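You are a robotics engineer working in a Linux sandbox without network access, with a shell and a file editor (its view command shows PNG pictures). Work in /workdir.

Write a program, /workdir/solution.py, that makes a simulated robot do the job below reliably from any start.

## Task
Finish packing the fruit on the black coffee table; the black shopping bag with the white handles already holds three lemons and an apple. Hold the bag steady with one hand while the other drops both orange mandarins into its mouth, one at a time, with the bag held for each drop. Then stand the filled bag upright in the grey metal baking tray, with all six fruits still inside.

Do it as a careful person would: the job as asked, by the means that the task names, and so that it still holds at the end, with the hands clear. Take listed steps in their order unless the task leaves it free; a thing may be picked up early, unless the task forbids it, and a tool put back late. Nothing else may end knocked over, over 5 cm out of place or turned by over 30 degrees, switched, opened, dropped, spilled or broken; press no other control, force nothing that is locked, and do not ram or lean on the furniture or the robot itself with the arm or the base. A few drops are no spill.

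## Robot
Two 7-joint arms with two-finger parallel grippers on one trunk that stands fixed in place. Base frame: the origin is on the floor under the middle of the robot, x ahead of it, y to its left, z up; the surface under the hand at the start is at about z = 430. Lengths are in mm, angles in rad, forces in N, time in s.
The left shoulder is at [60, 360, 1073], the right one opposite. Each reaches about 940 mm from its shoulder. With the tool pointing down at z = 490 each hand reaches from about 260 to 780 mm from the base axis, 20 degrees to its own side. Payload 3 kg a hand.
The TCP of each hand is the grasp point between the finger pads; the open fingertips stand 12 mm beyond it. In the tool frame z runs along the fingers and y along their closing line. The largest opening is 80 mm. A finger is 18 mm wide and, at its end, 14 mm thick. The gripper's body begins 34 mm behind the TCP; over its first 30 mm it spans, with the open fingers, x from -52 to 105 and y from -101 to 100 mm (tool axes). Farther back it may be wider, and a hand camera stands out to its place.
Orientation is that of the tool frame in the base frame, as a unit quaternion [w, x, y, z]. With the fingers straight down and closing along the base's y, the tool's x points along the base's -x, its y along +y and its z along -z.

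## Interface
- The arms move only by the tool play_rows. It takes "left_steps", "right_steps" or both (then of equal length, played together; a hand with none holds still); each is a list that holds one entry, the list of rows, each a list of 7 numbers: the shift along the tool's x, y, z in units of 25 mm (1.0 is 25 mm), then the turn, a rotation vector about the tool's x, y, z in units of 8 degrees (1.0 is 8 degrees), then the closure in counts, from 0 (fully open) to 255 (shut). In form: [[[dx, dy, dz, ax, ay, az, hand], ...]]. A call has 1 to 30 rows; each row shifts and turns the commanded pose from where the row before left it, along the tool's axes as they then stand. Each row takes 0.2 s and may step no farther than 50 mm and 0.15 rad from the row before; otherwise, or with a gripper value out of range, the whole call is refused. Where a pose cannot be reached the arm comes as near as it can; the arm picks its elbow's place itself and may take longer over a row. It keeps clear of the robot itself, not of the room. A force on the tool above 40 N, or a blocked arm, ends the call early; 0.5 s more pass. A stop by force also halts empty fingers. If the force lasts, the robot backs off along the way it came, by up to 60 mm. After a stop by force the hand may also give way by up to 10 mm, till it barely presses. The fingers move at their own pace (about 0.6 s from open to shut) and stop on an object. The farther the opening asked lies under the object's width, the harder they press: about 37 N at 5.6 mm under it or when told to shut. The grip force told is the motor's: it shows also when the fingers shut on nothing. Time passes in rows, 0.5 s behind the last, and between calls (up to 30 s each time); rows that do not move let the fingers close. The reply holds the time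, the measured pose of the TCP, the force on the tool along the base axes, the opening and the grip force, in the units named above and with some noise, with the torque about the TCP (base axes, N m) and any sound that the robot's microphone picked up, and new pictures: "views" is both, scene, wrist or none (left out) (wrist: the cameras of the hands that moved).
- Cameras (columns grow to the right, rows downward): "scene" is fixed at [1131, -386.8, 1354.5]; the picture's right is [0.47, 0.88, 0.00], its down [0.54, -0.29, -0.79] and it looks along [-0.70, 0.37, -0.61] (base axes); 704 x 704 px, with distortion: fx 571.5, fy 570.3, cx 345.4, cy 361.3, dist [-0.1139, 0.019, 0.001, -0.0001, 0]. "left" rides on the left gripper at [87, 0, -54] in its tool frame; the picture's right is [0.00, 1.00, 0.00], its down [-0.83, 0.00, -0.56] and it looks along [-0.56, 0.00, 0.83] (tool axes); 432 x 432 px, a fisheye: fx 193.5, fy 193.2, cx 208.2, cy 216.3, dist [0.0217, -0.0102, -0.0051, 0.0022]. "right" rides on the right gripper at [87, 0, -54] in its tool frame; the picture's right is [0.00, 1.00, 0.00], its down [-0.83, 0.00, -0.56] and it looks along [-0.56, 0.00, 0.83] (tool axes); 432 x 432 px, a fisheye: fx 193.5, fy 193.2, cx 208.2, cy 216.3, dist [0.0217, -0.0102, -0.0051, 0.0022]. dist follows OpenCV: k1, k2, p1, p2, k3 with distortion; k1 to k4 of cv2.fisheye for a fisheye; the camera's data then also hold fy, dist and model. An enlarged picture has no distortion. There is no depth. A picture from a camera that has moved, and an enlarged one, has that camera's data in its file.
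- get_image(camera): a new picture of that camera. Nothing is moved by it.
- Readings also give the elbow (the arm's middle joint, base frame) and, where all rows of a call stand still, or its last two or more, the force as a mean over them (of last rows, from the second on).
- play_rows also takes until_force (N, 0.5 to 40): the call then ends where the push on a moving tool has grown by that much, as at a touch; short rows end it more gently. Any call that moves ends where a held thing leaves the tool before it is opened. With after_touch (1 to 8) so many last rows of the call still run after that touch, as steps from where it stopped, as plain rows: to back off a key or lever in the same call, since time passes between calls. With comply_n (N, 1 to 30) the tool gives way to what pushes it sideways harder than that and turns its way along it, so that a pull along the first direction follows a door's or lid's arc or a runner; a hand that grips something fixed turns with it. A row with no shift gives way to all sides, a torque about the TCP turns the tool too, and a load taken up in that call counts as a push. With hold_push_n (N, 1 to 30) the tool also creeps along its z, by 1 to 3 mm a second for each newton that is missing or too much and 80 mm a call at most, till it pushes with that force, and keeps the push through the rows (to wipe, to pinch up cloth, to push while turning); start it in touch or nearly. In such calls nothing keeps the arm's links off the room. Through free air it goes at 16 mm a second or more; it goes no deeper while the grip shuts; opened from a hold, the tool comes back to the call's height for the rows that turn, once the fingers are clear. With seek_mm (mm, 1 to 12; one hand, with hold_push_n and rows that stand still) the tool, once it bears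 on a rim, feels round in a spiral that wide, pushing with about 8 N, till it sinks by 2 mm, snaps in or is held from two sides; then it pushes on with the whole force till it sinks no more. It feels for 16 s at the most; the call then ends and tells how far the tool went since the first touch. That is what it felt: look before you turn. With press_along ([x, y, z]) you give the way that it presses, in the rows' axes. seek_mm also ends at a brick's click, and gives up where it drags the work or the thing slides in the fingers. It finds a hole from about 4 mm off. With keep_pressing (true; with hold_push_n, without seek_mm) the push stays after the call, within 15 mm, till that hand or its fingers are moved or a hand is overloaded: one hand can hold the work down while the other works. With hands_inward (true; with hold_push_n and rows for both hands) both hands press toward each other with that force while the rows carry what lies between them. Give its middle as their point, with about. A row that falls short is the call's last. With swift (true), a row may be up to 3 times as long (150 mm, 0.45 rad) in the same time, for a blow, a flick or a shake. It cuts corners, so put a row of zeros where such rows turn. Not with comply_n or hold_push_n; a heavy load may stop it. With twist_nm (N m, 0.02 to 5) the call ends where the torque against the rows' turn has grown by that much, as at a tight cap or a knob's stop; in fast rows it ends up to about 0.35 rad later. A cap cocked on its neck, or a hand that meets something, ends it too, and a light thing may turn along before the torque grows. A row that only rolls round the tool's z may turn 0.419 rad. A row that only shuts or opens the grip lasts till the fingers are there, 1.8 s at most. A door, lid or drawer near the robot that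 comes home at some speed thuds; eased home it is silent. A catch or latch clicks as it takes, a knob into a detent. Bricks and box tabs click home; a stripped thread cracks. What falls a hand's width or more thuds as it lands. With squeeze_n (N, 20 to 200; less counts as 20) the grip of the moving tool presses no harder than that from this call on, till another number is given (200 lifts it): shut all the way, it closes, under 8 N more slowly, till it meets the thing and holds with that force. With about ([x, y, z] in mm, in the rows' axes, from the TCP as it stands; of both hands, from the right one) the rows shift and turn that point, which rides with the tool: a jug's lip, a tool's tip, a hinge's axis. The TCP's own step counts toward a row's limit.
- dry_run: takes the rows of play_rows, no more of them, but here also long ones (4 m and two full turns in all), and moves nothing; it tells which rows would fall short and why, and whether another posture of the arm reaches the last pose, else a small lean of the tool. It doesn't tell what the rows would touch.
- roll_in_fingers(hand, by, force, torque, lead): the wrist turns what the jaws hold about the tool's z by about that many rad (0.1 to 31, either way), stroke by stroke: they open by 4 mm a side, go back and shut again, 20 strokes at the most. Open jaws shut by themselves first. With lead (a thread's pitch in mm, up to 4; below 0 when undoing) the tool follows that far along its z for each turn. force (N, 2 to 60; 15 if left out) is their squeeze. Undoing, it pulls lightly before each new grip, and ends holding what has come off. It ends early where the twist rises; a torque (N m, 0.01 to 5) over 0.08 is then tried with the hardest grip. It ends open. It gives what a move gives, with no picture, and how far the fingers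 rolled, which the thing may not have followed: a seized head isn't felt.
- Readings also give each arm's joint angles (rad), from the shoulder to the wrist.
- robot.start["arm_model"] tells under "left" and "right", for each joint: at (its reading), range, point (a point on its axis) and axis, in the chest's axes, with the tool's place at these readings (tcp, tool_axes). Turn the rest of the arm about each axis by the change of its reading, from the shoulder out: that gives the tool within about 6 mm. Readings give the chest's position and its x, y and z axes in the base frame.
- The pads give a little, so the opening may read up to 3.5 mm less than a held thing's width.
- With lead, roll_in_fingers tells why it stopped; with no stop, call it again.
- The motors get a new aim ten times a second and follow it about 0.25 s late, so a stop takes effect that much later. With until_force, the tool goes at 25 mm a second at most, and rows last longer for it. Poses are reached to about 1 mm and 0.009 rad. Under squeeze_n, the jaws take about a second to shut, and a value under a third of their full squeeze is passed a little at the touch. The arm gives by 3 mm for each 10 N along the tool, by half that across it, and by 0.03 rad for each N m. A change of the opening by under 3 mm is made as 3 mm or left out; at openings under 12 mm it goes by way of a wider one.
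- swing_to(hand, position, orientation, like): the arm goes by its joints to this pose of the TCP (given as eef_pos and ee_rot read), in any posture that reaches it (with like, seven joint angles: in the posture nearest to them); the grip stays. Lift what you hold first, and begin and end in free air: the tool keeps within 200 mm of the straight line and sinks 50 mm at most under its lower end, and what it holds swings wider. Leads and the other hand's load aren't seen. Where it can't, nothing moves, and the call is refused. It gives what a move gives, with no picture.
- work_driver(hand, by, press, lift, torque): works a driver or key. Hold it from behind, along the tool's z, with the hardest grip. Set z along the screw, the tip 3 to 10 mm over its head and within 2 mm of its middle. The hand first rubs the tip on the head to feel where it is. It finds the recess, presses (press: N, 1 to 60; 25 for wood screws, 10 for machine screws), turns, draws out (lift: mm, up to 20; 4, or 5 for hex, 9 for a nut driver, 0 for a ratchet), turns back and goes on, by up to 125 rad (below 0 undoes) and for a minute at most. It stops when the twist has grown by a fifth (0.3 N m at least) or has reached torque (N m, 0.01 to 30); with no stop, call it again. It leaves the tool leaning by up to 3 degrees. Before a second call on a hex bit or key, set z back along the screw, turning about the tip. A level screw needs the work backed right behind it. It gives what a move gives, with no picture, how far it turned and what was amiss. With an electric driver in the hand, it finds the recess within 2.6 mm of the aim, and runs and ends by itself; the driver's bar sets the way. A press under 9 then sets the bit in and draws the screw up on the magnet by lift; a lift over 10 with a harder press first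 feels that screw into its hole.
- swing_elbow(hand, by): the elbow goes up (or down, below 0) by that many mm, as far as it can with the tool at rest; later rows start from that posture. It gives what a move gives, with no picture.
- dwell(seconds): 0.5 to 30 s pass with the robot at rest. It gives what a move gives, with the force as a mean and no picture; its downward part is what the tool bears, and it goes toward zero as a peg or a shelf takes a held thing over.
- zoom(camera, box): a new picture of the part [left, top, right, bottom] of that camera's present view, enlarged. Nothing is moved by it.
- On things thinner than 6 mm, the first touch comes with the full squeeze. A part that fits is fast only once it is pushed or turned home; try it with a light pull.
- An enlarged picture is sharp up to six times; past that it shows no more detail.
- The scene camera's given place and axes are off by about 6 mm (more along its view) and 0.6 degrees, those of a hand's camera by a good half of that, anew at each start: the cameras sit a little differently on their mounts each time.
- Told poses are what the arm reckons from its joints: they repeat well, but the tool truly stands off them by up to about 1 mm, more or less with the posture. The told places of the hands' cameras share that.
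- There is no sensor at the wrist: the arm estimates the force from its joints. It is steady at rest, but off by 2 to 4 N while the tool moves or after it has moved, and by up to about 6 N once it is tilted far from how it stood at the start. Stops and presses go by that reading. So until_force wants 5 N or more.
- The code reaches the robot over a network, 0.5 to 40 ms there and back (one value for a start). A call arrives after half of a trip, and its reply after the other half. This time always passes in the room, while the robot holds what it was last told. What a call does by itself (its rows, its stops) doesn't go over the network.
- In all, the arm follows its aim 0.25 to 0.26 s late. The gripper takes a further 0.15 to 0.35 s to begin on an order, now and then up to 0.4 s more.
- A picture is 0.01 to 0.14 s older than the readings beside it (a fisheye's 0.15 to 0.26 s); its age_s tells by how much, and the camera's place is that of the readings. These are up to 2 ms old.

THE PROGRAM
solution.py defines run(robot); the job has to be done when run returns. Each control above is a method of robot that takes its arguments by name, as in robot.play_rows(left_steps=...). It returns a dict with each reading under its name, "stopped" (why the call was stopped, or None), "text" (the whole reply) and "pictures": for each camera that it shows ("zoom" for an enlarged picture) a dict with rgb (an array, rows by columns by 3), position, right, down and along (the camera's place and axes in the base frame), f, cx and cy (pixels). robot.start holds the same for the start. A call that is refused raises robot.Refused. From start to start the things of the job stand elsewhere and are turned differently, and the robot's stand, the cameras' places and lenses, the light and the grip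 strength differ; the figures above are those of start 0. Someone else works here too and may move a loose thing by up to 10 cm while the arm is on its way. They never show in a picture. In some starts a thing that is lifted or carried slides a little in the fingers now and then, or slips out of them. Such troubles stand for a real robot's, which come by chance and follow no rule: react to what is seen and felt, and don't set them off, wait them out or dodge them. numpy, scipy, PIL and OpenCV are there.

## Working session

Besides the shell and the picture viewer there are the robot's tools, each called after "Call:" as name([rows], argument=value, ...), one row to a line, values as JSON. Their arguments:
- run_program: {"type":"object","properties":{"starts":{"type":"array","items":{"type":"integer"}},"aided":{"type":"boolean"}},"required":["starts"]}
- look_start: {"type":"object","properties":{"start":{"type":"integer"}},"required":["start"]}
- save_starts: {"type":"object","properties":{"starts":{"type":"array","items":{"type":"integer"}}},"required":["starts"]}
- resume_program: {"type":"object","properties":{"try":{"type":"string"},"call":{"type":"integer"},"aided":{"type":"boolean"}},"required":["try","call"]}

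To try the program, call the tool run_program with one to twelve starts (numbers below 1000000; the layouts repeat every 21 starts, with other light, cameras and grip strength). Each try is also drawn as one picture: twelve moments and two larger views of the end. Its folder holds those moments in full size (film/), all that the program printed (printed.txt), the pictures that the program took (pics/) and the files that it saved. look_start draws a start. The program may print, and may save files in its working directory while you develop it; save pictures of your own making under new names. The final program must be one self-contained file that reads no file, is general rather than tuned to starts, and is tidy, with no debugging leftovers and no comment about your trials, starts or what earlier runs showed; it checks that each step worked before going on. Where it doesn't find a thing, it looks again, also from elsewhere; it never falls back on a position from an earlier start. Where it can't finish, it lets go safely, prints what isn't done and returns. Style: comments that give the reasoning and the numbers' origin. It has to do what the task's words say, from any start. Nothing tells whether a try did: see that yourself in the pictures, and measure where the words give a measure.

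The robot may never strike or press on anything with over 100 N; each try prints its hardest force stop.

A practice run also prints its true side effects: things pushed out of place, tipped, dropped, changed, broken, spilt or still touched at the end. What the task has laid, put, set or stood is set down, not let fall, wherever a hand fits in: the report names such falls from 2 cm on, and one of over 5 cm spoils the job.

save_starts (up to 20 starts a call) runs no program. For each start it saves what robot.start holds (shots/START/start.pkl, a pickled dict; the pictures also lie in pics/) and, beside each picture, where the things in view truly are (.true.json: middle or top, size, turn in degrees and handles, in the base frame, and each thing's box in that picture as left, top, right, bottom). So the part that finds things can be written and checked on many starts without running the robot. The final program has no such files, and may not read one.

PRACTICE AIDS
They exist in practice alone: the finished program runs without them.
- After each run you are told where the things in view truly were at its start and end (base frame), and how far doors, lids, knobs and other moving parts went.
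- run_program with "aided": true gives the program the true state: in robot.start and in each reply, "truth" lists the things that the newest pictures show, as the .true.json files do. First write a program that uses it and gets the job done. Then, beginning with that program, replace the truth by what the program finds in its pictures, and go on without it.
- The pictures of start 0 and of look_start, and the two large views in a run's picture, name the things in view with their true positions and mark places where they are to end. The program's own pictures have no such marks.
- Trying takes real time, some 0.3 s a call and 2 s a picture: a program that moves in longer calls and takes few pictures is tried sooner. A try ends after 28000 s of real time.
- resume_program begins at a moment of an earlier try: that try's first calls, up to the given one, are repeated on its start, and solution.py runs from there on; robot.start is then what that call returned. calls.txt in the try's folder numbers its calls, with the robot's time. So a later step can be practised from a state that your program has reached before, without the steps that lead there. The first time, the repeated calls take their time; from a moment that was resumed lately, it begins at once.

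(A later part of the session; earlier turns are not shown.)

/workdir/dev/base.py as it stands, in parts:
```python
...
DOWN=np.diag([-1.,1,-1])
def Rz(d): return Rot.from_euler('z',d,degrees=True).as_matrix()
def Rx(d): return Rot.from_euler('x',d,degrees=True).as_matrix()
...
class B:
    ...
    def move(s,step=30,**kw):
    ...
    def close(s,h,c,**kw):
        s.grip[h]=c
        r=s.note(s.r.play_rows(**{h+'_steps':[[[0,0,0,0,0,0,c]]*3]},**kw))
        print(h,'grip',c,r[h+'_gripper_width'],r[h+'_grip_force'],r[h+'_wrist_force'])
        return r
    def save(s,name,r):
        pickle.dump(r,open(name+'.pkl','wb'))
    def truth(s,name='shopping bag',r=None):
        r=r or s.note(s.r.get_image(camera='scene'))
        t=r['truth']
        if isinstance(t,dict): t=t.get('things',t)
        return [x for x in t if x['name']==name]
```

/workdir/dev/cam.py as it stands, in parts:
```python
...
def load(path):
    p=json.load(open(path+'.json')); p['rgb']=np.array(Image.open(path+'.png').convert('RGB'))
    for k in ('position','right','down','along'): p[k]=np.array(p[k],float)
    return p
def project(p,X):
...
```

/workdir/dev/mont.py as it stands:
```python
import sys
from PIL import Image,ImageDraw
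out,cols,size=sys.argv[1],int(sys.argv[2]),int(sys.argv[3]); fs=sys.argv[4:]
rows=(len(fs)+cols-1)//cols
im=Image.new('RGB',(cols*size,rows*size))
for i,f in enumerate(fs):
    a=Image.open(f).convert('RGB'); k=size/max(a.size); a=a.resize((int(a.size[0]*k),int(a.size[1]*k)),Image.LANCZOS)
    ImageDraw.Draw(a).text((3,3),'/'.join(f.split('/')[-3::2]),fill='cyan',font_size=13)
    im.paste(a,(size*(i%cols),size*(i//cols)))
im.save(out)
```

View /workdir/dev/v.png

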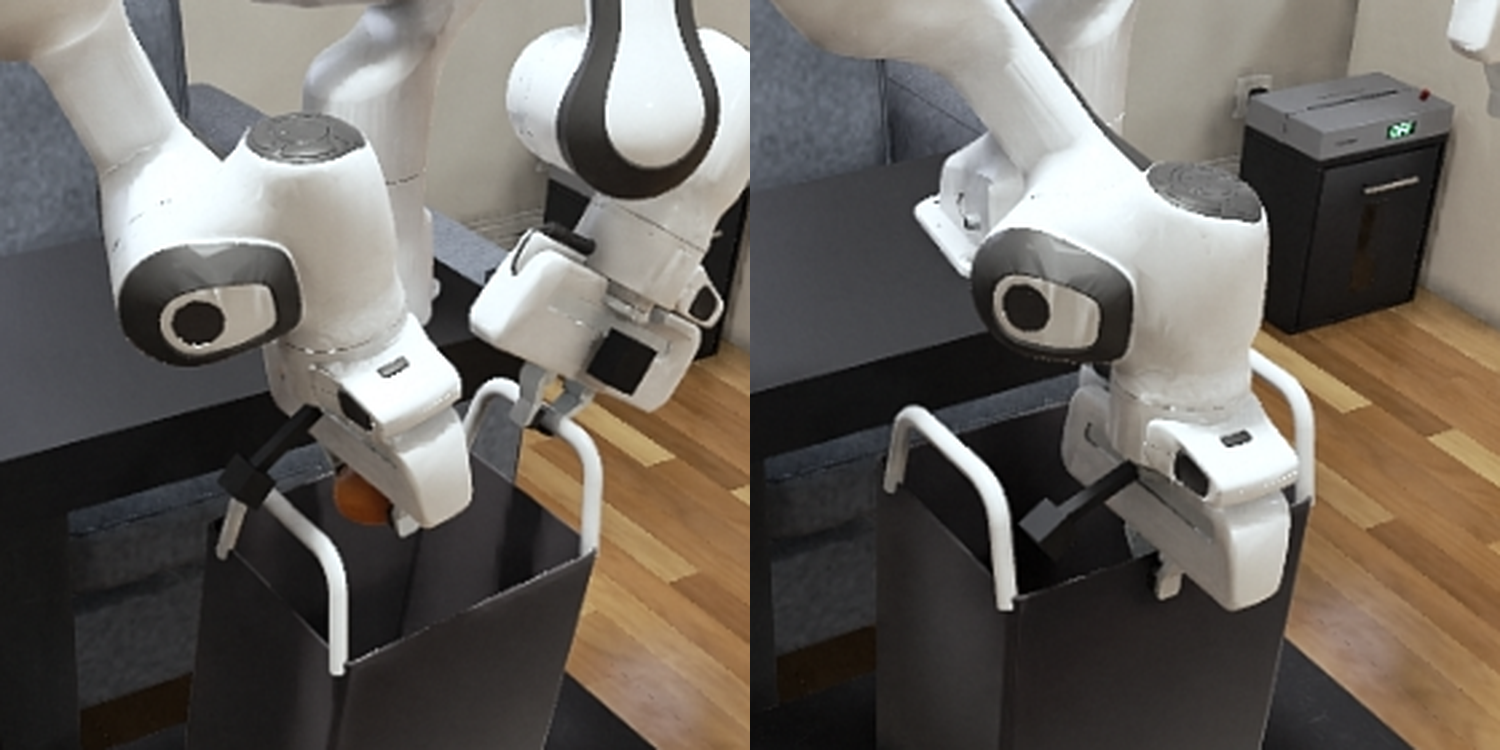

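```bash
cd /workdir/dev; cat > t3.py <<'E'
from cam import *
R='../runs/004_start0/pics/'
s=load(R+'014_scene'); r=load(R+'014_right')
for X in ([371,170,770],r['position'],[380,53,801],[380,307,801]):
    print(X,(project(s,X)-[280,130])*750/280, project(r,X))
print(open('../runs/004_start0/calls.txt').read()[:500])
E
python3 t3.py; ls ../runs/004_start0/pics/01[3-6]*; cat ../runs/004_start0/pics/015_right.json; cd ..;  R=runs/004_start0; python3 dev/mont.py dev/v.png 4 432 $R/pics/{014_right,015_right,027_right,028_right}.png
```

```text
[371, 170, 770] [360.6 471.8] [210.8 296.9]
[372.5  73.6 798.8] [246.8 472.1] [208.2 216.3]
[380, 53, 801] [226.  482.3] [-451.8 -817.7]
[380, 307, 801] [524.5 396.3] [200.9 355.5]
1 2.9 s play_rows
2 2.9 s zoom
3 4.6 s play_rows
4 6.5 s play_rows
5 10.0 s play_rows
6 12.5 s play_rows
7 14.7 s play_rows
8 16.8 s play_rows
9 18.2 s play_rows
10 20.9 s play_rows
11 23.0 s play_rows
12 25.1 s play_rows
13 26.8 s play_rows
14 28.2 s play_rows
15 30.2 s play_rows
16 31.7 s play_rows
17 35.9 s play_rows
18 38.1 s play_rows
19 40.4 s play_rows
20 42.4 s play_rows
21 45.3 s play_rows
22 47.2 s play_rows
23 49.4 s play_rows
24 51.0 s play_rows
25 52.3 s play_rows
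26 54.2 s play_row
../runs/004_start0/pics/014_right.json
../runs/004_start0/pics/014_right.png
../runs/004_start0/pics/014_scene.json
../runs/004_start0/pics/014_scene.png
../runs/004_start0/pics/015_right.json
../runs/004_start0/pics/015_right.png
../runs/004_start0/pics/016_right.json
../runs/004_start0/pics/016_right.png
{"position": [372.3, 73.6, 798.8], "right": [-1.0, -0.0022, -0.0007], "down": [-0.002, 0.6489, 0.7609], "along": [-0.0012, 0.7609, -0.6489], "f": 193.5, "cx": 208.2, "cy": 216.3, "fy": 193.2, "dist": [0.0217, -0.0102, -0.0051, 0.0022], "model": "fisheye", "age_s": 0.172}
```

View /workdir/dev/v.png

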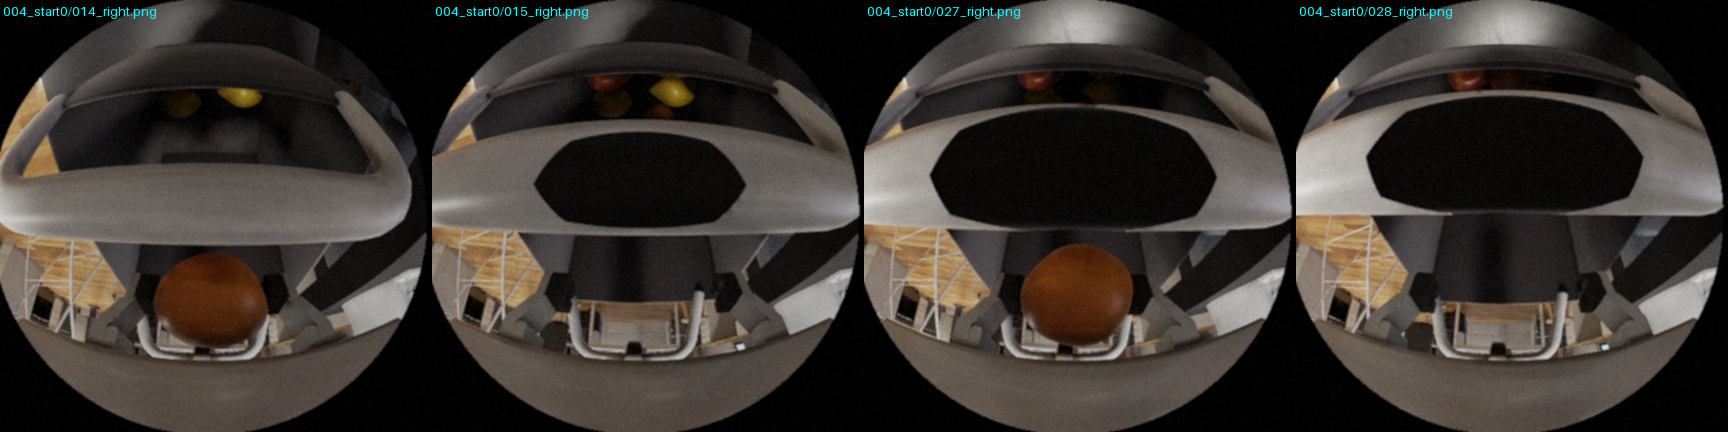

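```bash
cd /workdir; python3 - <<'E'
from PIL import Image,ImageDraw
R='/workdir/runs/004_start0/pics/'
im=Image.new('RGB',(1600,600))
for i,n in enumerate(['007','014','020','027']):
    a=Image.open(R+n+'_scene.png').crop((325,210,525,510)).resize((400,600),Image.LANCZOS).point(lambda v:255*(v/255)**.6)
    d=ImageDraw.Draw(a)
    for x in range(0,400,50): d.line([(x,0),(x,600)],fill=(255,0,0))
    im.paste(a,(400*i,0))
im.save('/workdir/dev/v.png')
E
```

```text
(no output)
```

View /workdir/dev/v.png

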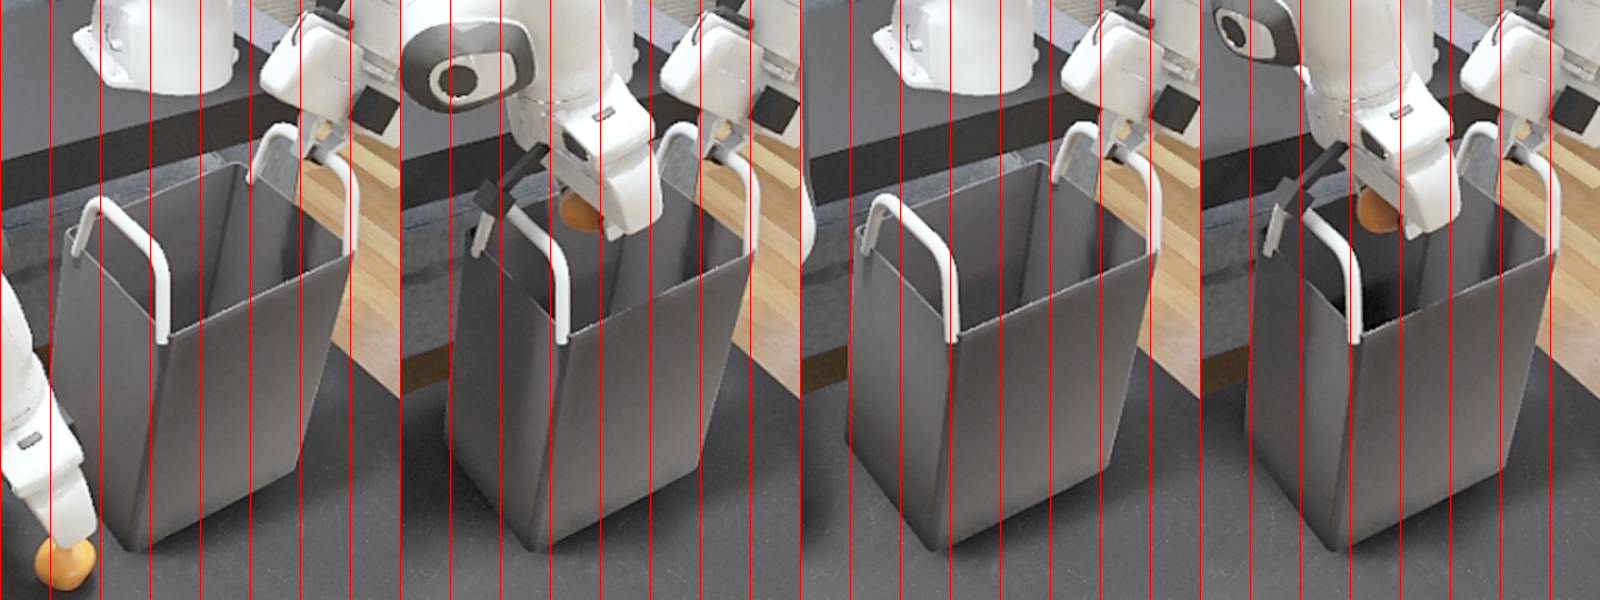

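```bash
cd /workdir; cat dev/base.py > solution.py; cat >> solution.py <<'E'
def run(robot):
    b=B(robot)
    T=robot.start['truth']
    bag=np.array([t for t in T if t['name']=='shopping bag'][0]['centre'])
    def z(tag):
        r=robot.zoom(camera='scene',box=[300,240,560,500])
        print(tag,[t for t in r['truth'] if t['name']=='shopping bag'])
    z('start')
    robot.dwell(seconds=20); z('20s')
    hl=np.array([bag[0]+9,bag[1]+127,800])
    b.move(left=(hl+[0,0,80],DOWN)); b.move(left=(hl,DOWN),step=15); b.close('left',255); z('vertical')
    robot.dwell(seconds=10); z('vertical 10s')
    b.move(left=(hl+[0,10,0],DOWN),step=5); z('+10y')
    b.move(left=(hl+[0,-10,0],DOWN),step=5); z('-10y')
    b.move(left=(hl+[0,0,0],DOWN),step=5)
    b.move(left=(hl+[0,0,8],DOWN),step=5); z('+8z')
    b.move(left=(hl+[0,0,-8],DOWN),step=5); z('-8z')
    b.move(left=(hl+[0,0,0],DOWN),step=5)
    b.close('left',0); b.move(left=(hl+[0,0,80],DOWN)); z('free')
    RL=Rx(-30)@DOWN
    hl=np.array(b.truth()[0]['centre'])*[1,1,0]+[9,127,800]
    b.move(left=(hl-80*RL[:,2],RL));b.move(left=(hl,RL),step=15); z('tilt open'); b.close('left',255); z('tilted')
    b.close('left',0);z('tilt released'); b.move(left=(hl-80*RL[:,2],RL))
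E
```

```text
(no output)
```

Call:
run_program(starts=[0], aided=true)

```text
start 0: the program ran to its end; ended at 56 s after 31 calls; force stops 1, the hardest at 40 N; side effects: none; picture: runs/005_start0/film.png
truly, at the start (base frame, mm): shopping bag middle [371.0, 180.0, 619.0], turned 0.0 degrees; mandarin middle [464.0, -14.0, 454.0], turned 3.0 degrees; mandarin middle [289.0, -79.0, 454.0], turned -33.0 degrees; baking sheet middle [581.0, -319.0, 439.0], turned 81.0 degrees
truly, at the end (base frame, mm): shopping bag middle [371.0, 187.0, 619.0], turned 0.0 degrees; mandarin middle [464.0, -14.0, 454.0], turned 3.0 degrees; mandarin middle [289.0, -79.0, 454.0], turned -33.0 degrees; baking sheet middle [581.0, -319.0, 439.0], turned 81.0 degrees; lemon middle [421.0, 265.0, 461.0], turned 0.0 degrees; lemon middle [321.0, 266.0, 461.0], turned 0.0 degrees; apple middle [421.0, 164.0, 468.0], turned 0.0 degrees
w': 0.0, 'tilt': 1, 'foot_top_z': [429.0, 811.0]}]
left to [380. 307. 800.] err [ 0.8 -2.5  0.4] 0.003 F [-0.4, -1.7, 9.1] T [-0.35, -0.21, -0.13] w 9.8 q [0.087, 0.098, 0.07, 2.934, -0.045, 0.11, 0.202] None
left to [380. 307. 808.] err [-1.5  1.7 -3. ] 0.011 F [-1.3, 1.7, -2.2] T [0.01, -0.21, -0.23] w 9.8 q [0.094, 0.07, 0.051, 2.941, -0.075, 0.138, 0.215] None
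+8z [{'name': 'shopping bag', 'centre': [369.0, 185.0, 621.0], 'size': [200.0, 270.0, 379.0], 'yaw': 0.0, 'tilt': 1, 'foot_top_z': [429.0, 814.0]}]
left to [380. 307. 792.] err [0.5 1.5 9.6] 0.004 F [-0.1, 2.2, -0.7] T [-0.05, 0.04, -0.13] w 9.8 q [0.08, 0.089, 0.066, 2.936, -0.045, 0.12, 0.188] stopped in row 3 (left hand): the force on the tool passed its limit at 40 N (the readings are from after the stop); the commanded pose is now the measured one
-8z [{'name': 'shopping bag', 'centre': [371.0, 181.0, 620.0], 'size': [200.0, 270.0, 379.0], 'yaw': 0.0, 'tilt': 0, 'foot_top_z': [430.0, 810.0]}]
left to [380. 307. 800.] err [0.4 0.2 1.9] 0.005 F [-1.1, 5.7, 5.2] T [0.04, 0.12, -0.26] w 9.8 q [0.086, 0.087, 0.063, 2.934, -0.052, 0.122, 0.199] None
left grip 0 80.0 0.1 [0.7, 0.5, -0.8]
left to [380. 307. 880.] err [-0.7 -1.1 -2.2] 0.007 F [0.8, -1.2, -0.1] T [0.04, 0.08, -0.05] w 80.0 q [0.089, -0.255, 0.094, 2.965, 0.061, 0.431, 0.133] None
free [{'name': 'shopping bag', 'centre': [371.0, 182.0, 619.0], 'size': [200.0, 270.0, 379.0], 'yaw': 0.0, 'tilt': 0, 'foot_top_z': [430.0, 809.0]}]
left to [380.  349.  869.3] err [0.1 0.2 0.7] 0.007 F [2.3, 0.7, -0.7] T [-0.08, 0.12, -0.21] w 80.0 q [0.312, -0.182, -0.459, 2.885, 0.787, 0.648, -0.831] None
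left to [380. 309. 800.] err [-0.4 -0.6 -1.1] 0.007 F [2.2, 0.3, -1.1] T [-0.12, 0.31, -0.19] w 80.0 q [0.438, 0.138, -0.365, 2.794, 1.302, 0.59, -1.162] None
tilt open [{'name': 'shopping bag', 'centre': [371.0, 182.0, 619.0], 'size': [200.0, 270.0, 379.0], 'yaw': 0.0, 'tilt': 0, 'foot_top_z': [430.0, 809.0]}]
left grip 255 12.5 37.1 [1.5, 1.5, -1.5]
tilted [{'name': 'shopping bag', 'centre': [371.0, 183.0, 620.0], 'size': [200.0, 270.0, 379.0], 'yaw': 0.0, 'tilt': 0, 'foot_top_z': [429.0, 810.0]}]
left grip 0 79.6 0.0 [1.3, -0.7, -0.7]
tilt released [{'name': 'shopping bag', 'centre': [371.0, 187.0, 619.0], 'size': [200.0, 270.0, 379.0], 'yaw': 0.0, 'tilt': 0, 'foot_top_z': [430.0, 809.0]}]
left to [380.  349.  869.3] err [ 1.  -0.3  0.8] 0.005 F [1.5, -0.5, -2.1] T [-0.15, 0.03, -0.17] w 79.6 q [0.314, -0.176, -0.459, 2.878, 0.778, 0.654, -0.815] None
```

```bash
cd /workdir; R=runs/005_start0; cut -c1-200 $R/printed.txt;  python3 - <<'E'
from PIL import Image,ImageDraw
import glob
fs=sorted(glob.glob('/workdir/runs/005_start0/pics/*zoom.png'))
im=Image.new('RGB',(1600,1200))
for i,f in enumerate(fs):
    a=Image.open(f).resize((400,400),Image.LANCZOS).point(lambda v:255*(v/255)**.6)
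    d=ImageDraw.Draw(a)
    for x in range(0,400,50): d.line([(x,0),(x,600)],fill=(255,0,0)); d.line([(0,x),(600,x)],fill=(255,0,0))
    im.paste(a,(400*(i%4),400*(i//4)))
im.save('/workdir/dev/v.png')
E
```

```text
start [{'name': 'shopping bag', 'centre': [371.0, 180.0, 619.0], 'size': [200.0, 270.0, 379.0], 'yaw': 0.0, 'tilt': 0, 'foot_top_z': [430.0, 809.0]}]
20s [{'name': 'shopping bag', 'centre': [371.0, 180.0, 619.0], 'size': [200.0, 270.0, 379.0], 'yaw': 0.0, 'tilt': 0, 'foot_top_z': [430.0, 809.0]}]
left to [380. 307. 880.] err [-0.7  0.3  0. ] 0.002 F [1.8, 0.2, 1.1] T [-0.03, 0.2, 0.01] w 80.0 q [0.105, -0.264, 0.072, 2.967, 0.044, 0.436, 0.134] None
left to [380. 307. 800.] err [-0.1 -0.7  0.2] 0.000 F [-1.0, 0.1, 0.6] T [-0.12, 0.03, 0.05] w 80.0 q [0.091, 0.096, 0.061, 2.934, -0.054, 0.112, 0.204] None
left grip 255 10.5 36.3 [-0.2, 0.2, 0.3]
vertical [{'name': 'shopping bag', 'centre': [371.0, 178.0, 619.0], 'size': [200.0, 270.0, 379.0], 'yaw': 0.0, 'tilt': 0, 'foot_top_z': [430.0, 809.0]}]
vertical 10s [{'name': 'shopping bag', 'centre': [371.0, 178.0, 619.0], 'size': [200.0, 270.0, 379.0], 'yaw': 0.0, 'tilt': 0, 'foot_top_z': [430.0, 809.0]}]
left to [380. 317. 800.] err [ 0.4 -0.8  0.3] 0.006 F [-0.9, -2.7, 1.5] T [-0.25, -0.17, -0.05] w 9.8 q [0.047, 0.093, 0.079, 2.941, -0.014, 0.106, 0.138] None
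+10y [{'name': 'shopping bag', 'centre': [371.0, 184.0, 622.0], 'size': [200.0, 270.0, 379.0], 'yaw': 0.0, 'tilt': 1, 'foot_top_z': [430.0, 815.0]}]
left to [380. 297. 800.] err [0.4 2.2 1.8] 0.007 F [-1.7, 7.1, 7.8] T [-0.09, 0.02, 0.01] w 9.8 q [0.126, 0.091, 0.042, 2.932, -0.086, 0.12, 0.255] None
-10y [{'name': 'shopping bag', 'centre': [371.0, 173.0, 620.0], 'size': [200.0, 270.0, 379.0], 'yaw': 0.0, 'tilt': 1, 'foot_top_z': [429.0, 811.0]}]
left to [380. 307. 800.] err [ 0.8 -2.5  0.4] 0.003 F [-0.4, -1.7, 9.1] T [-0.35, -0.21, -0.13] w 9.8 q [0.087, 0.098, 0.07, 2.934, -0.045, 0.11, 0.202] None
left to [380. 307. 808.] err [-1.5  1.7 -3. ] 0.011 F [-1.3, 1.7, -2.2] T [0.01, -0.21, -0.23] w 9.8 q [0.094, 0.07, 0.051, 2.941, -0.075, 0.138, 0.215] None
+8z [{'name': 'shopping bag', 'centre': [369.0, 185.0, 621.0], 'size': [200.0, 270.0, 379.0], 'yaw': 0.0, 'tilt': 1, 'foot_top_z': [429.0, 814.0]}]
left to [380. 307. 792.] err [0.5 1.5 9.6] 0.004 F [-0.1, 2.2, -0.7] T [-0.05, 0.04, -0.13] w 9.8 q [0.08, 0.089, 0.066, 2.936, -0.045, 0.12, 0.188] stopped in row 3 (left hand): the force on the tool
-8z [{'name': 'shopping bag', 'centre': [371.0, 181.0, 620.0], 'size': [200.0, 270.0, 379.0], 'yaw': 0.0, 'tilt': 0, 'foot_top_z': [430.0, 810.0]}]
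left to [380. 307. 800.] err [0.4 0.2 1.9] 0.005 F [-1.1, 5.7, 5.2] T [0.04, 0.12, -0.26] w 9.8 q [0.086, 0.087, 0.063, 2.934, -0.052, 0.122, 0.199] None
left grip 0 80.0 0.1 [0.7, 0.5, -0.8]
left to [380. 307. 880.] err [-0.7 -1.1 -2.2] 0.007 F [0.8, -1.2, -0.1] T [0.04, 0.08, -0.05] w 80.0 q [0.089, -0.255, 0.094, 2.965, 0.061, 0.431, 0.133] None
free [{'name': 'shopping bag', 'centre': [371.0, 182.0, 619.0], 'size': [200.0, 270.0, 379.0], 'yaw': 0.0, 'tilt': 0, 'foot_top_z': [430.0, 809.0]}]
left to [380.  349.  869.3] err [0.1 0.2 0.7] 0.007 F [2.3, 0.7, -0.7] T [-0.08, 0.12, -0.21] w 80.0 q [0.312, -0.182, -0.459, 2.885, 0.787, 0.648, -0.831] None
left to [380. 309. 800.] err [-0.4 -0.6 -1.1] 0.007 F [2.2, 0.3, -1.1] T [-0.12, 0.31, -0.19] w 80.0 q [0.438, 0.138, -0.365, 2.794, 1.302, 0.59, -1.162] None
tilt open [{'name': 'shopping bag', 'centre': [371.0, 182.0, 619.0], 'size': [200.0, 270.0, 379.0], 'yaw': 0.0, 'tilt': 0, 'foot_top_z': [430.0, 809.0]}]
left grip 255 12.5 37.1 [1.5, 1.5, -1.5]
tilted [{'name': 'shopping bag', 'centre': [371.0, 183.0, 620.0], 'size': [200.0, 270.0, 379.0], 'yaw': 0.0, 'tilt': 0, 'foot_top_z': [429.0, 810.0]}]
left grip 0 79.6 0.0 [1.3, -0.7, -0.7]
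tilt released [{'name': 'shopping bag', 'centre': [371.0, 187.0, 619.0], 'size': [200.0, 270.0, 379.0], 'yaw': 0.0, 'tilt': 0, 'foot_top_z': [430.0, 809.0]}]
left to [380.  349.  869.3] err [ 1.  -0.3  0.8] 0.005 F [1.5, -0.5, -2.1] T [-0.15, 0.03, -0.17] w 79.6 q [0.314, -0.176, -0.459, 2.878, 0.778, 0.654, -0.815] None
```

View /workdir/dev/v.png

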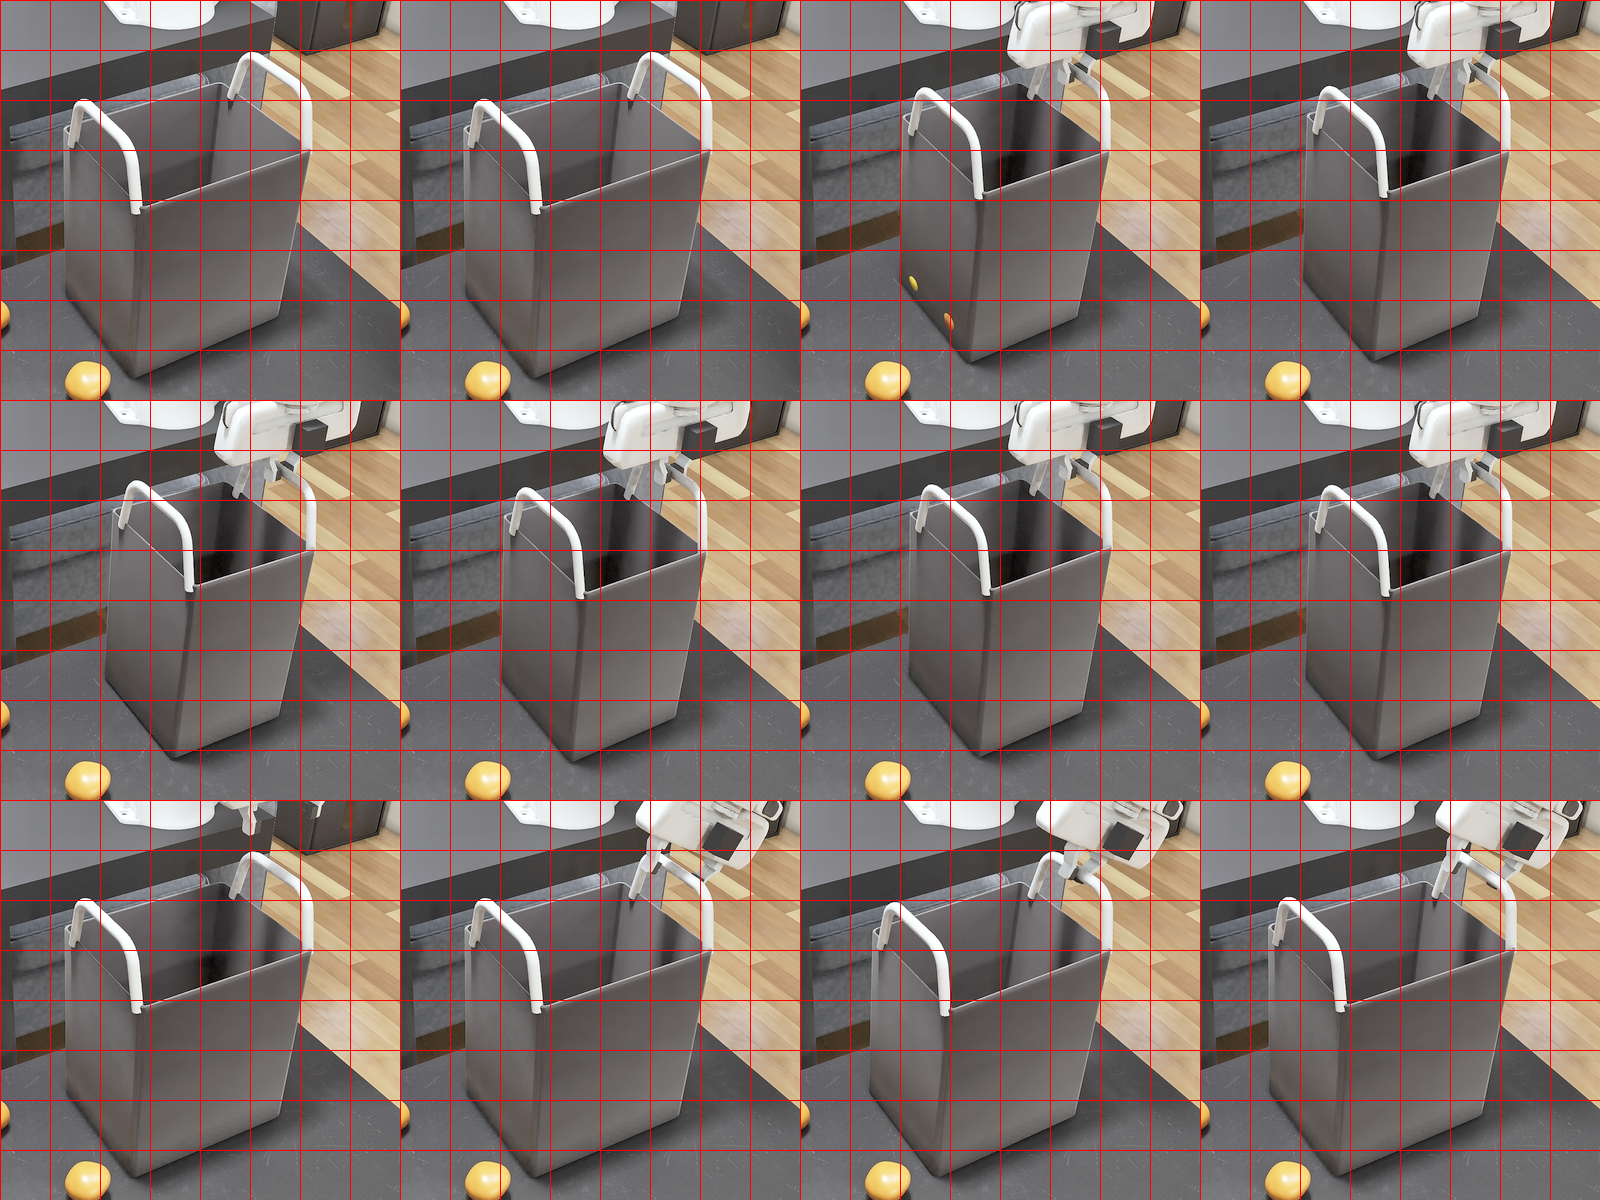

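```bash
cd /workdir/dev; cat > t3.py <<'E'
from cam import *
R='../runs/004_start0/pics/'
def wire(p,c,yaw,z0):
    im=(255*(p['rgb']/255.)**.6).astype(np.uint8).copy()
    a=np.radians(yaw); Q=np.array([[np.cos(a),-np.sin(a),0],[np.sin(a),np.cos(a),0],[0,0,1]])
    for z in (0,301):
        P=np.array([[-100,-128,z],[100,-128,z],[100,128,z],[-100,128,z],[-100,-128,z]])
        P=np.vstack([np.linspace(P[i],P[i+1],20) for i in range(4)])@Q.T+[c[0],c[1],z0]
        for u in project(p,P): cv2.circle(im,(int(u[0]),int(u[1])),1,(0,255,0),-1)
    return im
ims=[]
for n,c,y,z,box in (('000',(371,180),0,430,(290,240)),('038',(372,192),0,430,(290,240)),('041',(375,191),0,463,(290,240)),('044',(587,-309),-9,465,(80,400)),('046',(584,-308),-9,434,(80,400)),('049',(584,-308),-9,434,(80,400))):
    im=wire(load(R+n+'_scene'),c,y,z)[box[1]:box[1]+300,box[0]:box[0]+300]
    ims.append(cv2.resize(im,(500,500),interpolation=cv2.INTER_CUBIC))
Image.fromarray(np.vstack([np.hstack(ims[:3]),np.hstack(ims[3:])])).save('v.png')
E
python3 t3.py
```

```text
(no output)
```

View /workdir/dev/v.png

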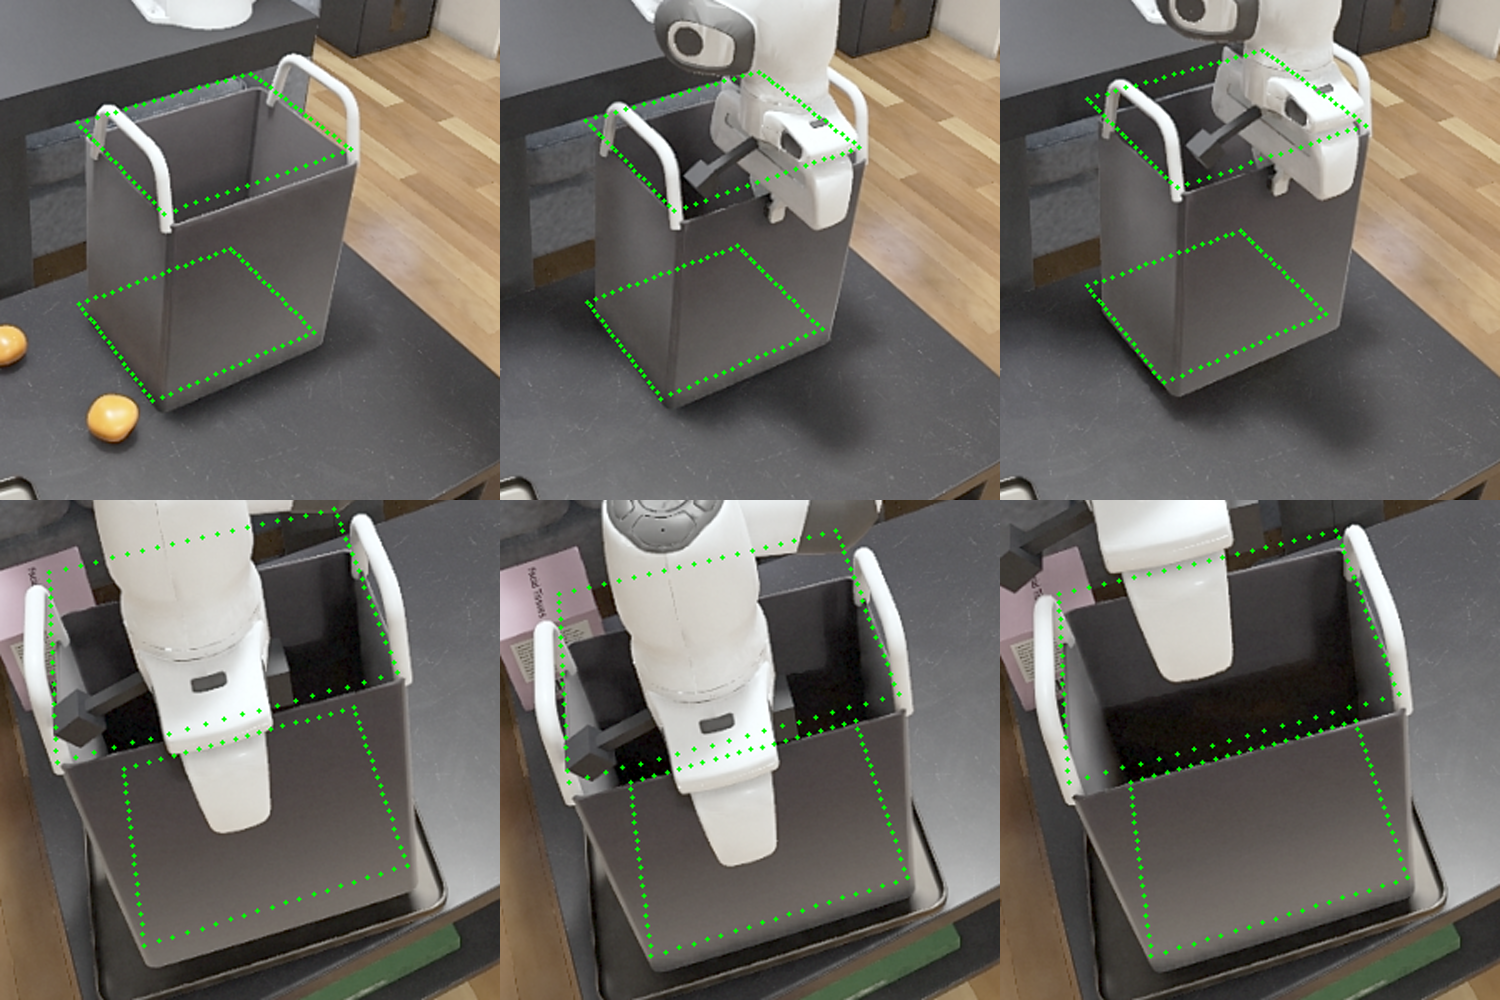

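```bash
cd /workdir; cat dev/base.py > solution.py; cat >> solution.py <<'E'
def run(robot):
    b=B(robot)
    T=robot.start['truth']
    st={}
    def z(tag):
        r=robot.dwell(seconds=3); print('  dwell',r['left_gripper_width'],r['left_grip_force'],r['left_mean force'])
        r=robot.zoom(camera='scene',box=[300,240,560,500])
        t=[t for t in r['truth'] if t['name']=='shopping bag'][0]
        print(tag,t['centre'],t['tilt'])
    def H(): return np.array(b.truth()[0]['centre'])*[1,1,0]+[9,127,800]
    z('start')
    hl=H()
    b.move(left=(hl+[0,0,80],DOWN)); b.move(left=(hl,DOWN),step=15)
    b.close('left',208,squeeze_n=20); z('c208')
    b.close('left',150); b.close('left',213); z('c213')
    b.close('left',150); b.close('left',217); z('c217')
    b.close('left',150); b.close('left',255); z('sq20')
    b.close('left',0); b.move(left=(hl+[0,0,80],DOWN))
    RL=Rx(-35)@DOWN
    hl=H()
    b.move(left=(hl-80*RL[:,2],RL));b.move(left=(hl,RL),step=15); b.close('left',255); z('tilted sq20')
    b.close('left',150); b.close('left',215); z('tilted c215')
    b.close('left',100); b.move(left=(hl-80*RL[:,2],RL))
    R=Rz(-90)@DOWN
    g=np.array(b.truth()[0]['centre'])*[1,1,0]+[98,-10,731-24]
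    b.move(left=(g+[0,0,170],R)); b.move(left=(g,R),step=15); z('rim open'); b.close('left',255); z('rim sq20')
    b.move(left=(g+[0,0,40],R),step=5); z('lift sq20')
    b.move(left=(g,R),step=5,until_force=12)
    b.close('left',150); b.close('left',255,squeeze_n=200); z('rim full')
    b.move(left=(g+[0,0,40],R),step=5); z('lift full')
    b.move(left=(g,R),step=5,until_force=12)
    b.close('left',150);b.move(left=(g+[0,0,170],R),views='wrist')
E
```

```text
(no output)
```

Call:
run_program(starts=[0], aided=true)

```text
start 0: the program ran to its end; ended at 106 s after 56 calls; force stops 0; side effects: none; picture: runs/006_start0/film.png
truly, at the start (base frame, mm): shopping bag middle [371.0, 180.0, 619.0], turned 0.0 degrees; mandarin middle [464.0, -14.0, 454.0], turned 3.0 degrees; mandarin middle [289.0, -79.0, 454.0], turned -33.0 degrees; baking sheet middle [581.0, -319.0, 439.0], turned 81.0 degrees
truly, at the end (base frame, mm): shopping bag middle [372.0, 179.0, 619.0], turned 0.0 degrees; mandarin middle [464.0, -14.0, 454.0], turned 3.0 degrees; mandarin middle [289.0, -79.0, 454.0], turned -33.0 degrees; baking sheet middle [581.0, -319.0, 439.0], turned 81.0 degrees; apple middle [425.0, 109.0, 468.0], turned 2.0 degrees; lemon middle [428.0, 261.0, 461.0], turned -6.0 degrees; lemon middle [357.0, 98.0, 461.0], turned -4.0 degrees; lemon middle [357.0, 257.0, 461.0], turned -6.0 degrees
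.5] T [0.01, 0.0, -0.14] w 79.6 q [0.091, -0.262, 0.089, 2.964, 0.054, 0.438, 0.127] None
left to [380.  351.9 865.5] err [0.6 0.  0.5] 0.005 F [3.1, -0.3, -2.8] T [-0.21, 0.13, -0.21] w 79.6 q [0.307, -0.127, -0.506, 2.847, 0.857, 0.745, -0.935] None
left to [380. 306. 800.] err [-0.3  0.3 -0.1] 0.010 F [2.9, -2.6, -1.1] T [0.07, 0.25, -0.07] w 79.6 q [0.415, 0.152, -0.393, 2.784, 1.325, 0.686, -1.216] None
left grip 255 13.7 18.4 [2.8, -1.0, -1.5]
  dwell 13.7 18.3 [2.62, -1.08, -1.56]
tilted sq20 [371.0, 179.0, 619.0] 0
left grip 150 32.8 0.1 [2.4, -2.9, -1.7]
left grip 215 13.7 7.8 [3.0, -0.6, -1.7]
  dwell 14.0 7.2 [2.68, -0.75, -1.73]
tilted c215 [371.0, 179.0, 620.0] 0
left grip 100 48.8 0.1 [2.7, -2.8, -1.5]
left to [380.  351.9 865.5] err [-0.2  0.8  0.8] 0.005 F [3.3, 0.0, -1.7] T [-0.22, 0.24, -0.29] w 48.8 q [0.3, -0.131, -0.501, 2.85, 0.857, 0.742, -0.934] None
left to [469. 169. 877.] err [-0.6 -0.6  0.2] 0.005 F [1.2, 2.3, 0.4] T [-0.3, 0.13, -0.11] w 48.8 q [0.597, 0.077, -0.154, 2.567, 0.017, 0.494, -1.145] None
left to [469. 169. 707.] err [-0.6 -1.4 -0.9] 0.008 F [1.2, 1.2, 0.3] T [-0.24, 0.22, 0.03] w 48.8 q [0.51, 0.599, -0.031, 2.449, 0.192, 0.091, -1.286] None
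  dwell 48.8 0.1 [1.4, 1.12, 0.27]
rim open [371.0, 179.0, 619.0] 0
left grip 255 3.1 17.1 [2.1, 1.2, 0.0]
  dwell 3.1 18.4 [1.51, 1.52, 0.0]
rim sq20 [371.0, 179.0, 619.0] 0
left to [469. 169. 747.] err [0.2 1.2 0. ] 0.002 F [0.2, 1.2, -7.0] T [-0.21, -0.39, -0.13] w 4.7 q [0.555, 0.469, -0.08, 2.499, 0.209, 0.176, -1.293] None
  dwell 4.7 22.6 [0.25, 1.15, -6.9]
lift sq20 [379.0, 181.0, 651.0] 5
left to [469. 169. 707.] err [ 0.5 -0.4  2.3] 0.003 F [2.2, 1.4, -1.3] T [-0.44, -0.25, 0.1] w 3.5 q [0.518, 0.59, -0.04, 2.449, 0.218, 0.108, -1.302] None
left grip 150 33.5 0.1 [0.1, 0.8, -0.1]
left grip 255 3.1 36.3 [-1.7, 1.1, 0.1]
  dwell 3.1 37.1 [-1.59, 1.15, 0.07]
rim full [371.0, 180.0, 619.0] 0
left to [469. 169. 747.] err [-0.1  0.1 -1.8] 0.003 F [-2.1, 0.2, -6.2] T [-0.13, -0.59, -0.19] w 3.1 q [0.548, 0.475, -0.073, 2.496, 0.194, 0.175, -1.279] None
  dwell 3.1 37.5 [-2.15, 0.21, -6.23]
lift full [373.0, 180.0, 654.0] 1
left to [469. 169. 707.] err [ 0.7 -0.8  2.2] 0.007 F [-0.7, -0.1, 0.7] T [-0.74, -0.39, -0.15] w 3.1 q [0.511, 0.59, -0.035, 2.447, 0.201, 0.113, -1.292] None
left grip 150 33.1 0.0 [0.4, 1.0, 0.1]
left to [469. 169. 877.] err [-3.   0.9 -3. ] 0.011 F [-0.3, 1.8, -0.8] T [-0.15, 0.0, -0.07] w 33.1 q [0.614, 0.079, -0.173, 2.58, 0.024, 0.476, -1.143] None
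```

```bash
cd /workdir; R=runs/006_start0; cut -c1-130 $R/printed.txt;  python3 - <<'E'
from PIL import Image,ImageDraw
import glob
fs=sorted(glob.glob('/workdir/runs/006_start0/pics/*zoom.png'))
im=Image.new('RGB',(1600,1200))
for i,f in enumerate(fs):
    a=Image.open(f).resize((400,400),Image.LANCZOS).point(lambda v:255*(v/255)**.6)
    d=ImageDraw.Draw(a)
    for x in range(0,400,50): d.line([(x,0),(x,600)],fill=(255,0,0)); d.line([(0,x),(600,x)],fill=(255,0,0))
    im.paste(a,(400*(i%4),400*(i//4)))
im.save('/workdir/dev/v.png')
E
```

```text
  dwell 80.0 0.1 [-0.02, 0.01, 0.01]
start [371.0, 180.0, 619.0] 0
left to [380. 307. 880.] err [ 0.  -0.1 -0.1] 0.002 F [-0.3, 1.1, 0.0] T [-0.02, -0.03, 0.01] w 80.0 q [0.106, -0.26, 0.072, 2.964
left to [380. 307. 800.] err [-0.5  0.1  0.4] 0.000 F [-0.4, 0.3, 1.2] T [-0.16, -0.05, 0.01] w 80.0 q [0.089, 0.094, 0.061, 2.937
left grip 208 15.2 0.6 [-0.2, 2.4, 1.2]
  dwell 15.2 0.7 [-0.2, 2.16, 1.21]
c208 [371.0, 180.0, 619.0] 0
left grip 150 33.1 0.1 [-0.2, 0.6, 1.2]
left grip 213 13.7 6.6 [-0.1, 0.1, 1.2]
  dwell 13.3 4.8 [-0.11, -0.04, 1.24]
c213 [371.0, 179.0, 619.0] 0
left grip 150 33.1 0.1 [-0.3, 0.4, 1.2]
left grip 217 13.3 8.7 [-0.3, 0.3, 1.2]
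  dwell 12.9 8.0 [-0.33, 0.33, 1.32]
c217 [371.0, 179.0, 619.0] 0
left grip 150 33.1 0.1 [-0.3, 0.5, 1.2]
left grip 255 12.9 17.2 [-0.3, 0.4, 1.2]
  dwell 12.5 18.0 [-0.31, 0.4, 1.37]
sq20 [371.0, 179.0, 619.0] 0
left grip 0 79.6 0.0 [-0.3, 0.4, 1.2]
left to [380. 307. 880.] err [ 0.2 -0.1 -0.2] 0.000 F [0.0, -0.1, -0.5] T [0.01, 0.0, -0.14] w 79.6 q [0.091, -0.262, 0.089, 2.964
left to [380.  351.9 865.5] err [0.6 0.  0.5] 0.005 F [3.1, -0.3, -2.8] T [-0.21, 0.13, -0.21] w 79.6 q [0.307, -0.127, -0.506, 2.
left to [380. 306. 800.] err [-0.3  0.3 -0.1] 0.010 F [2.9, -2.6, -1.1] T [0.07, 0.25, -0.07] w 79.6 q [0.415, 0.152, -0.393, 2.78
left grip 255 13.7 18.4 [2.8, -1.0, -1.5]
  dwell 13.7 18.3 [2.62, -1.08, -1.56]
tilted sq20 [371.0, 179.0, 619.0] 0
left grip 150 32.8 0.1 [2.4, -2.9, -1.7]
left grip 215 13.7 7.8 [3.0, -0.6, -1.7]
  dwell 14.0 7.2 [2.68, -0.75, -1.73]
tilted c215 [371.0, 179.0, 620.0] 0
left grip 100 48.8 0.1 [2.7, -2.8, -1.5]
left to [380.  351.9 865.5] err [-0.2  0.8  0.8] 0.005 F [3.3, 0.0, -1.7] T [-0.22, 0.24, -0.29] w 48.8 q [0.3, -0.131, -0.501, 2.
left to [469. 169. 877.] err [-0.6 -0.6  0.2] 0.005 F [1.2, 2.3, 0.4] T [-0.3, 0.13, -0.11] w 48.8 q [0.597, 0.077, -0.154, 2.567,
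left to [469. 169. 707.] err [-0.6 -1.4 -0.9] 0.008 F [1.2, 1.2, 0.3] T [-0.24, 0.22, 0.03] w 48.8 q [0.51, 0.599, -0.031, 2.449, 
  dwell 48.8 0.1 [1.4, 1.12, 0.27]
rim open [371.0, 179.0, 619.0] 0
left grip 255 3.1 17.1 [2.1, 1.2, 0.0]
  dwell 3.1 18.4 [1.51, 1.52, 0.0]
rim sq20 [371.0, 179.0, 619.0] 0
left to [469. 169. 747.] err [0.2 1.2 0. ] 0.002 F [0.2, 1.2, -7.0] T [-0.21, -0.39, -0.13] w 4.7 q [0.555, 0.469, -0.08, 2.499, 0
  dwell 4.7 22.6 [0.25, 1.15, -6.9]
lift sq20 [379.0, 181.0, 651.0] 5
left to [469. 169. 707.] err [ 0.5 -0.4  2.3] 0.003 F [2.2, 1.4, -1.3] T [-0.44, -0.25, 0.1] w 3.5 q [0.518, 0.59, -0.04, 2.449, 0
left grip 150 33.5 0.1 [0.1, 0.8, -0.1]
left grip 255 3.1 36.3 [-1.7, 1.1, 0.1]
  dwell 3.1 37.1 [-1.59, 1.15, 0.07]
rim full [371.0, 180.0, 619.0] 0
left to [469. 169. 747.] err [-0.1  0.1 -1.8] 0.003 F [-2.1, 0.2, -6.2] T [-0.13, -0.59, -0.19] w 3.1 q [0.548, 0.475, -0.073, 2.4
  dwell 3.1 37.5 [-2.15, 0.21, -6.23]
lift full [373.0, 180.0, 654.0] 1
left to [469. 169. 707.] err [ 0.7 -0.8  2.2] 0.007 F [-0.7, -0.1, 0.7] T [-0.74, -0.39, -0.15] w 3.1 q [0.511, 0.59, -0.035, 2.44
left grip 150 33.1 0.0 [0.4, 1.0, 0.1]
left to [469. 169. 877.] err [-3.   0.9 -3. ] 0.011 F [-0.3, 1.8, -0.8] T [-0.15, 0.0, -0.07] w 33.1 q [0.614, 0.079, -0.173, 2.58
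```

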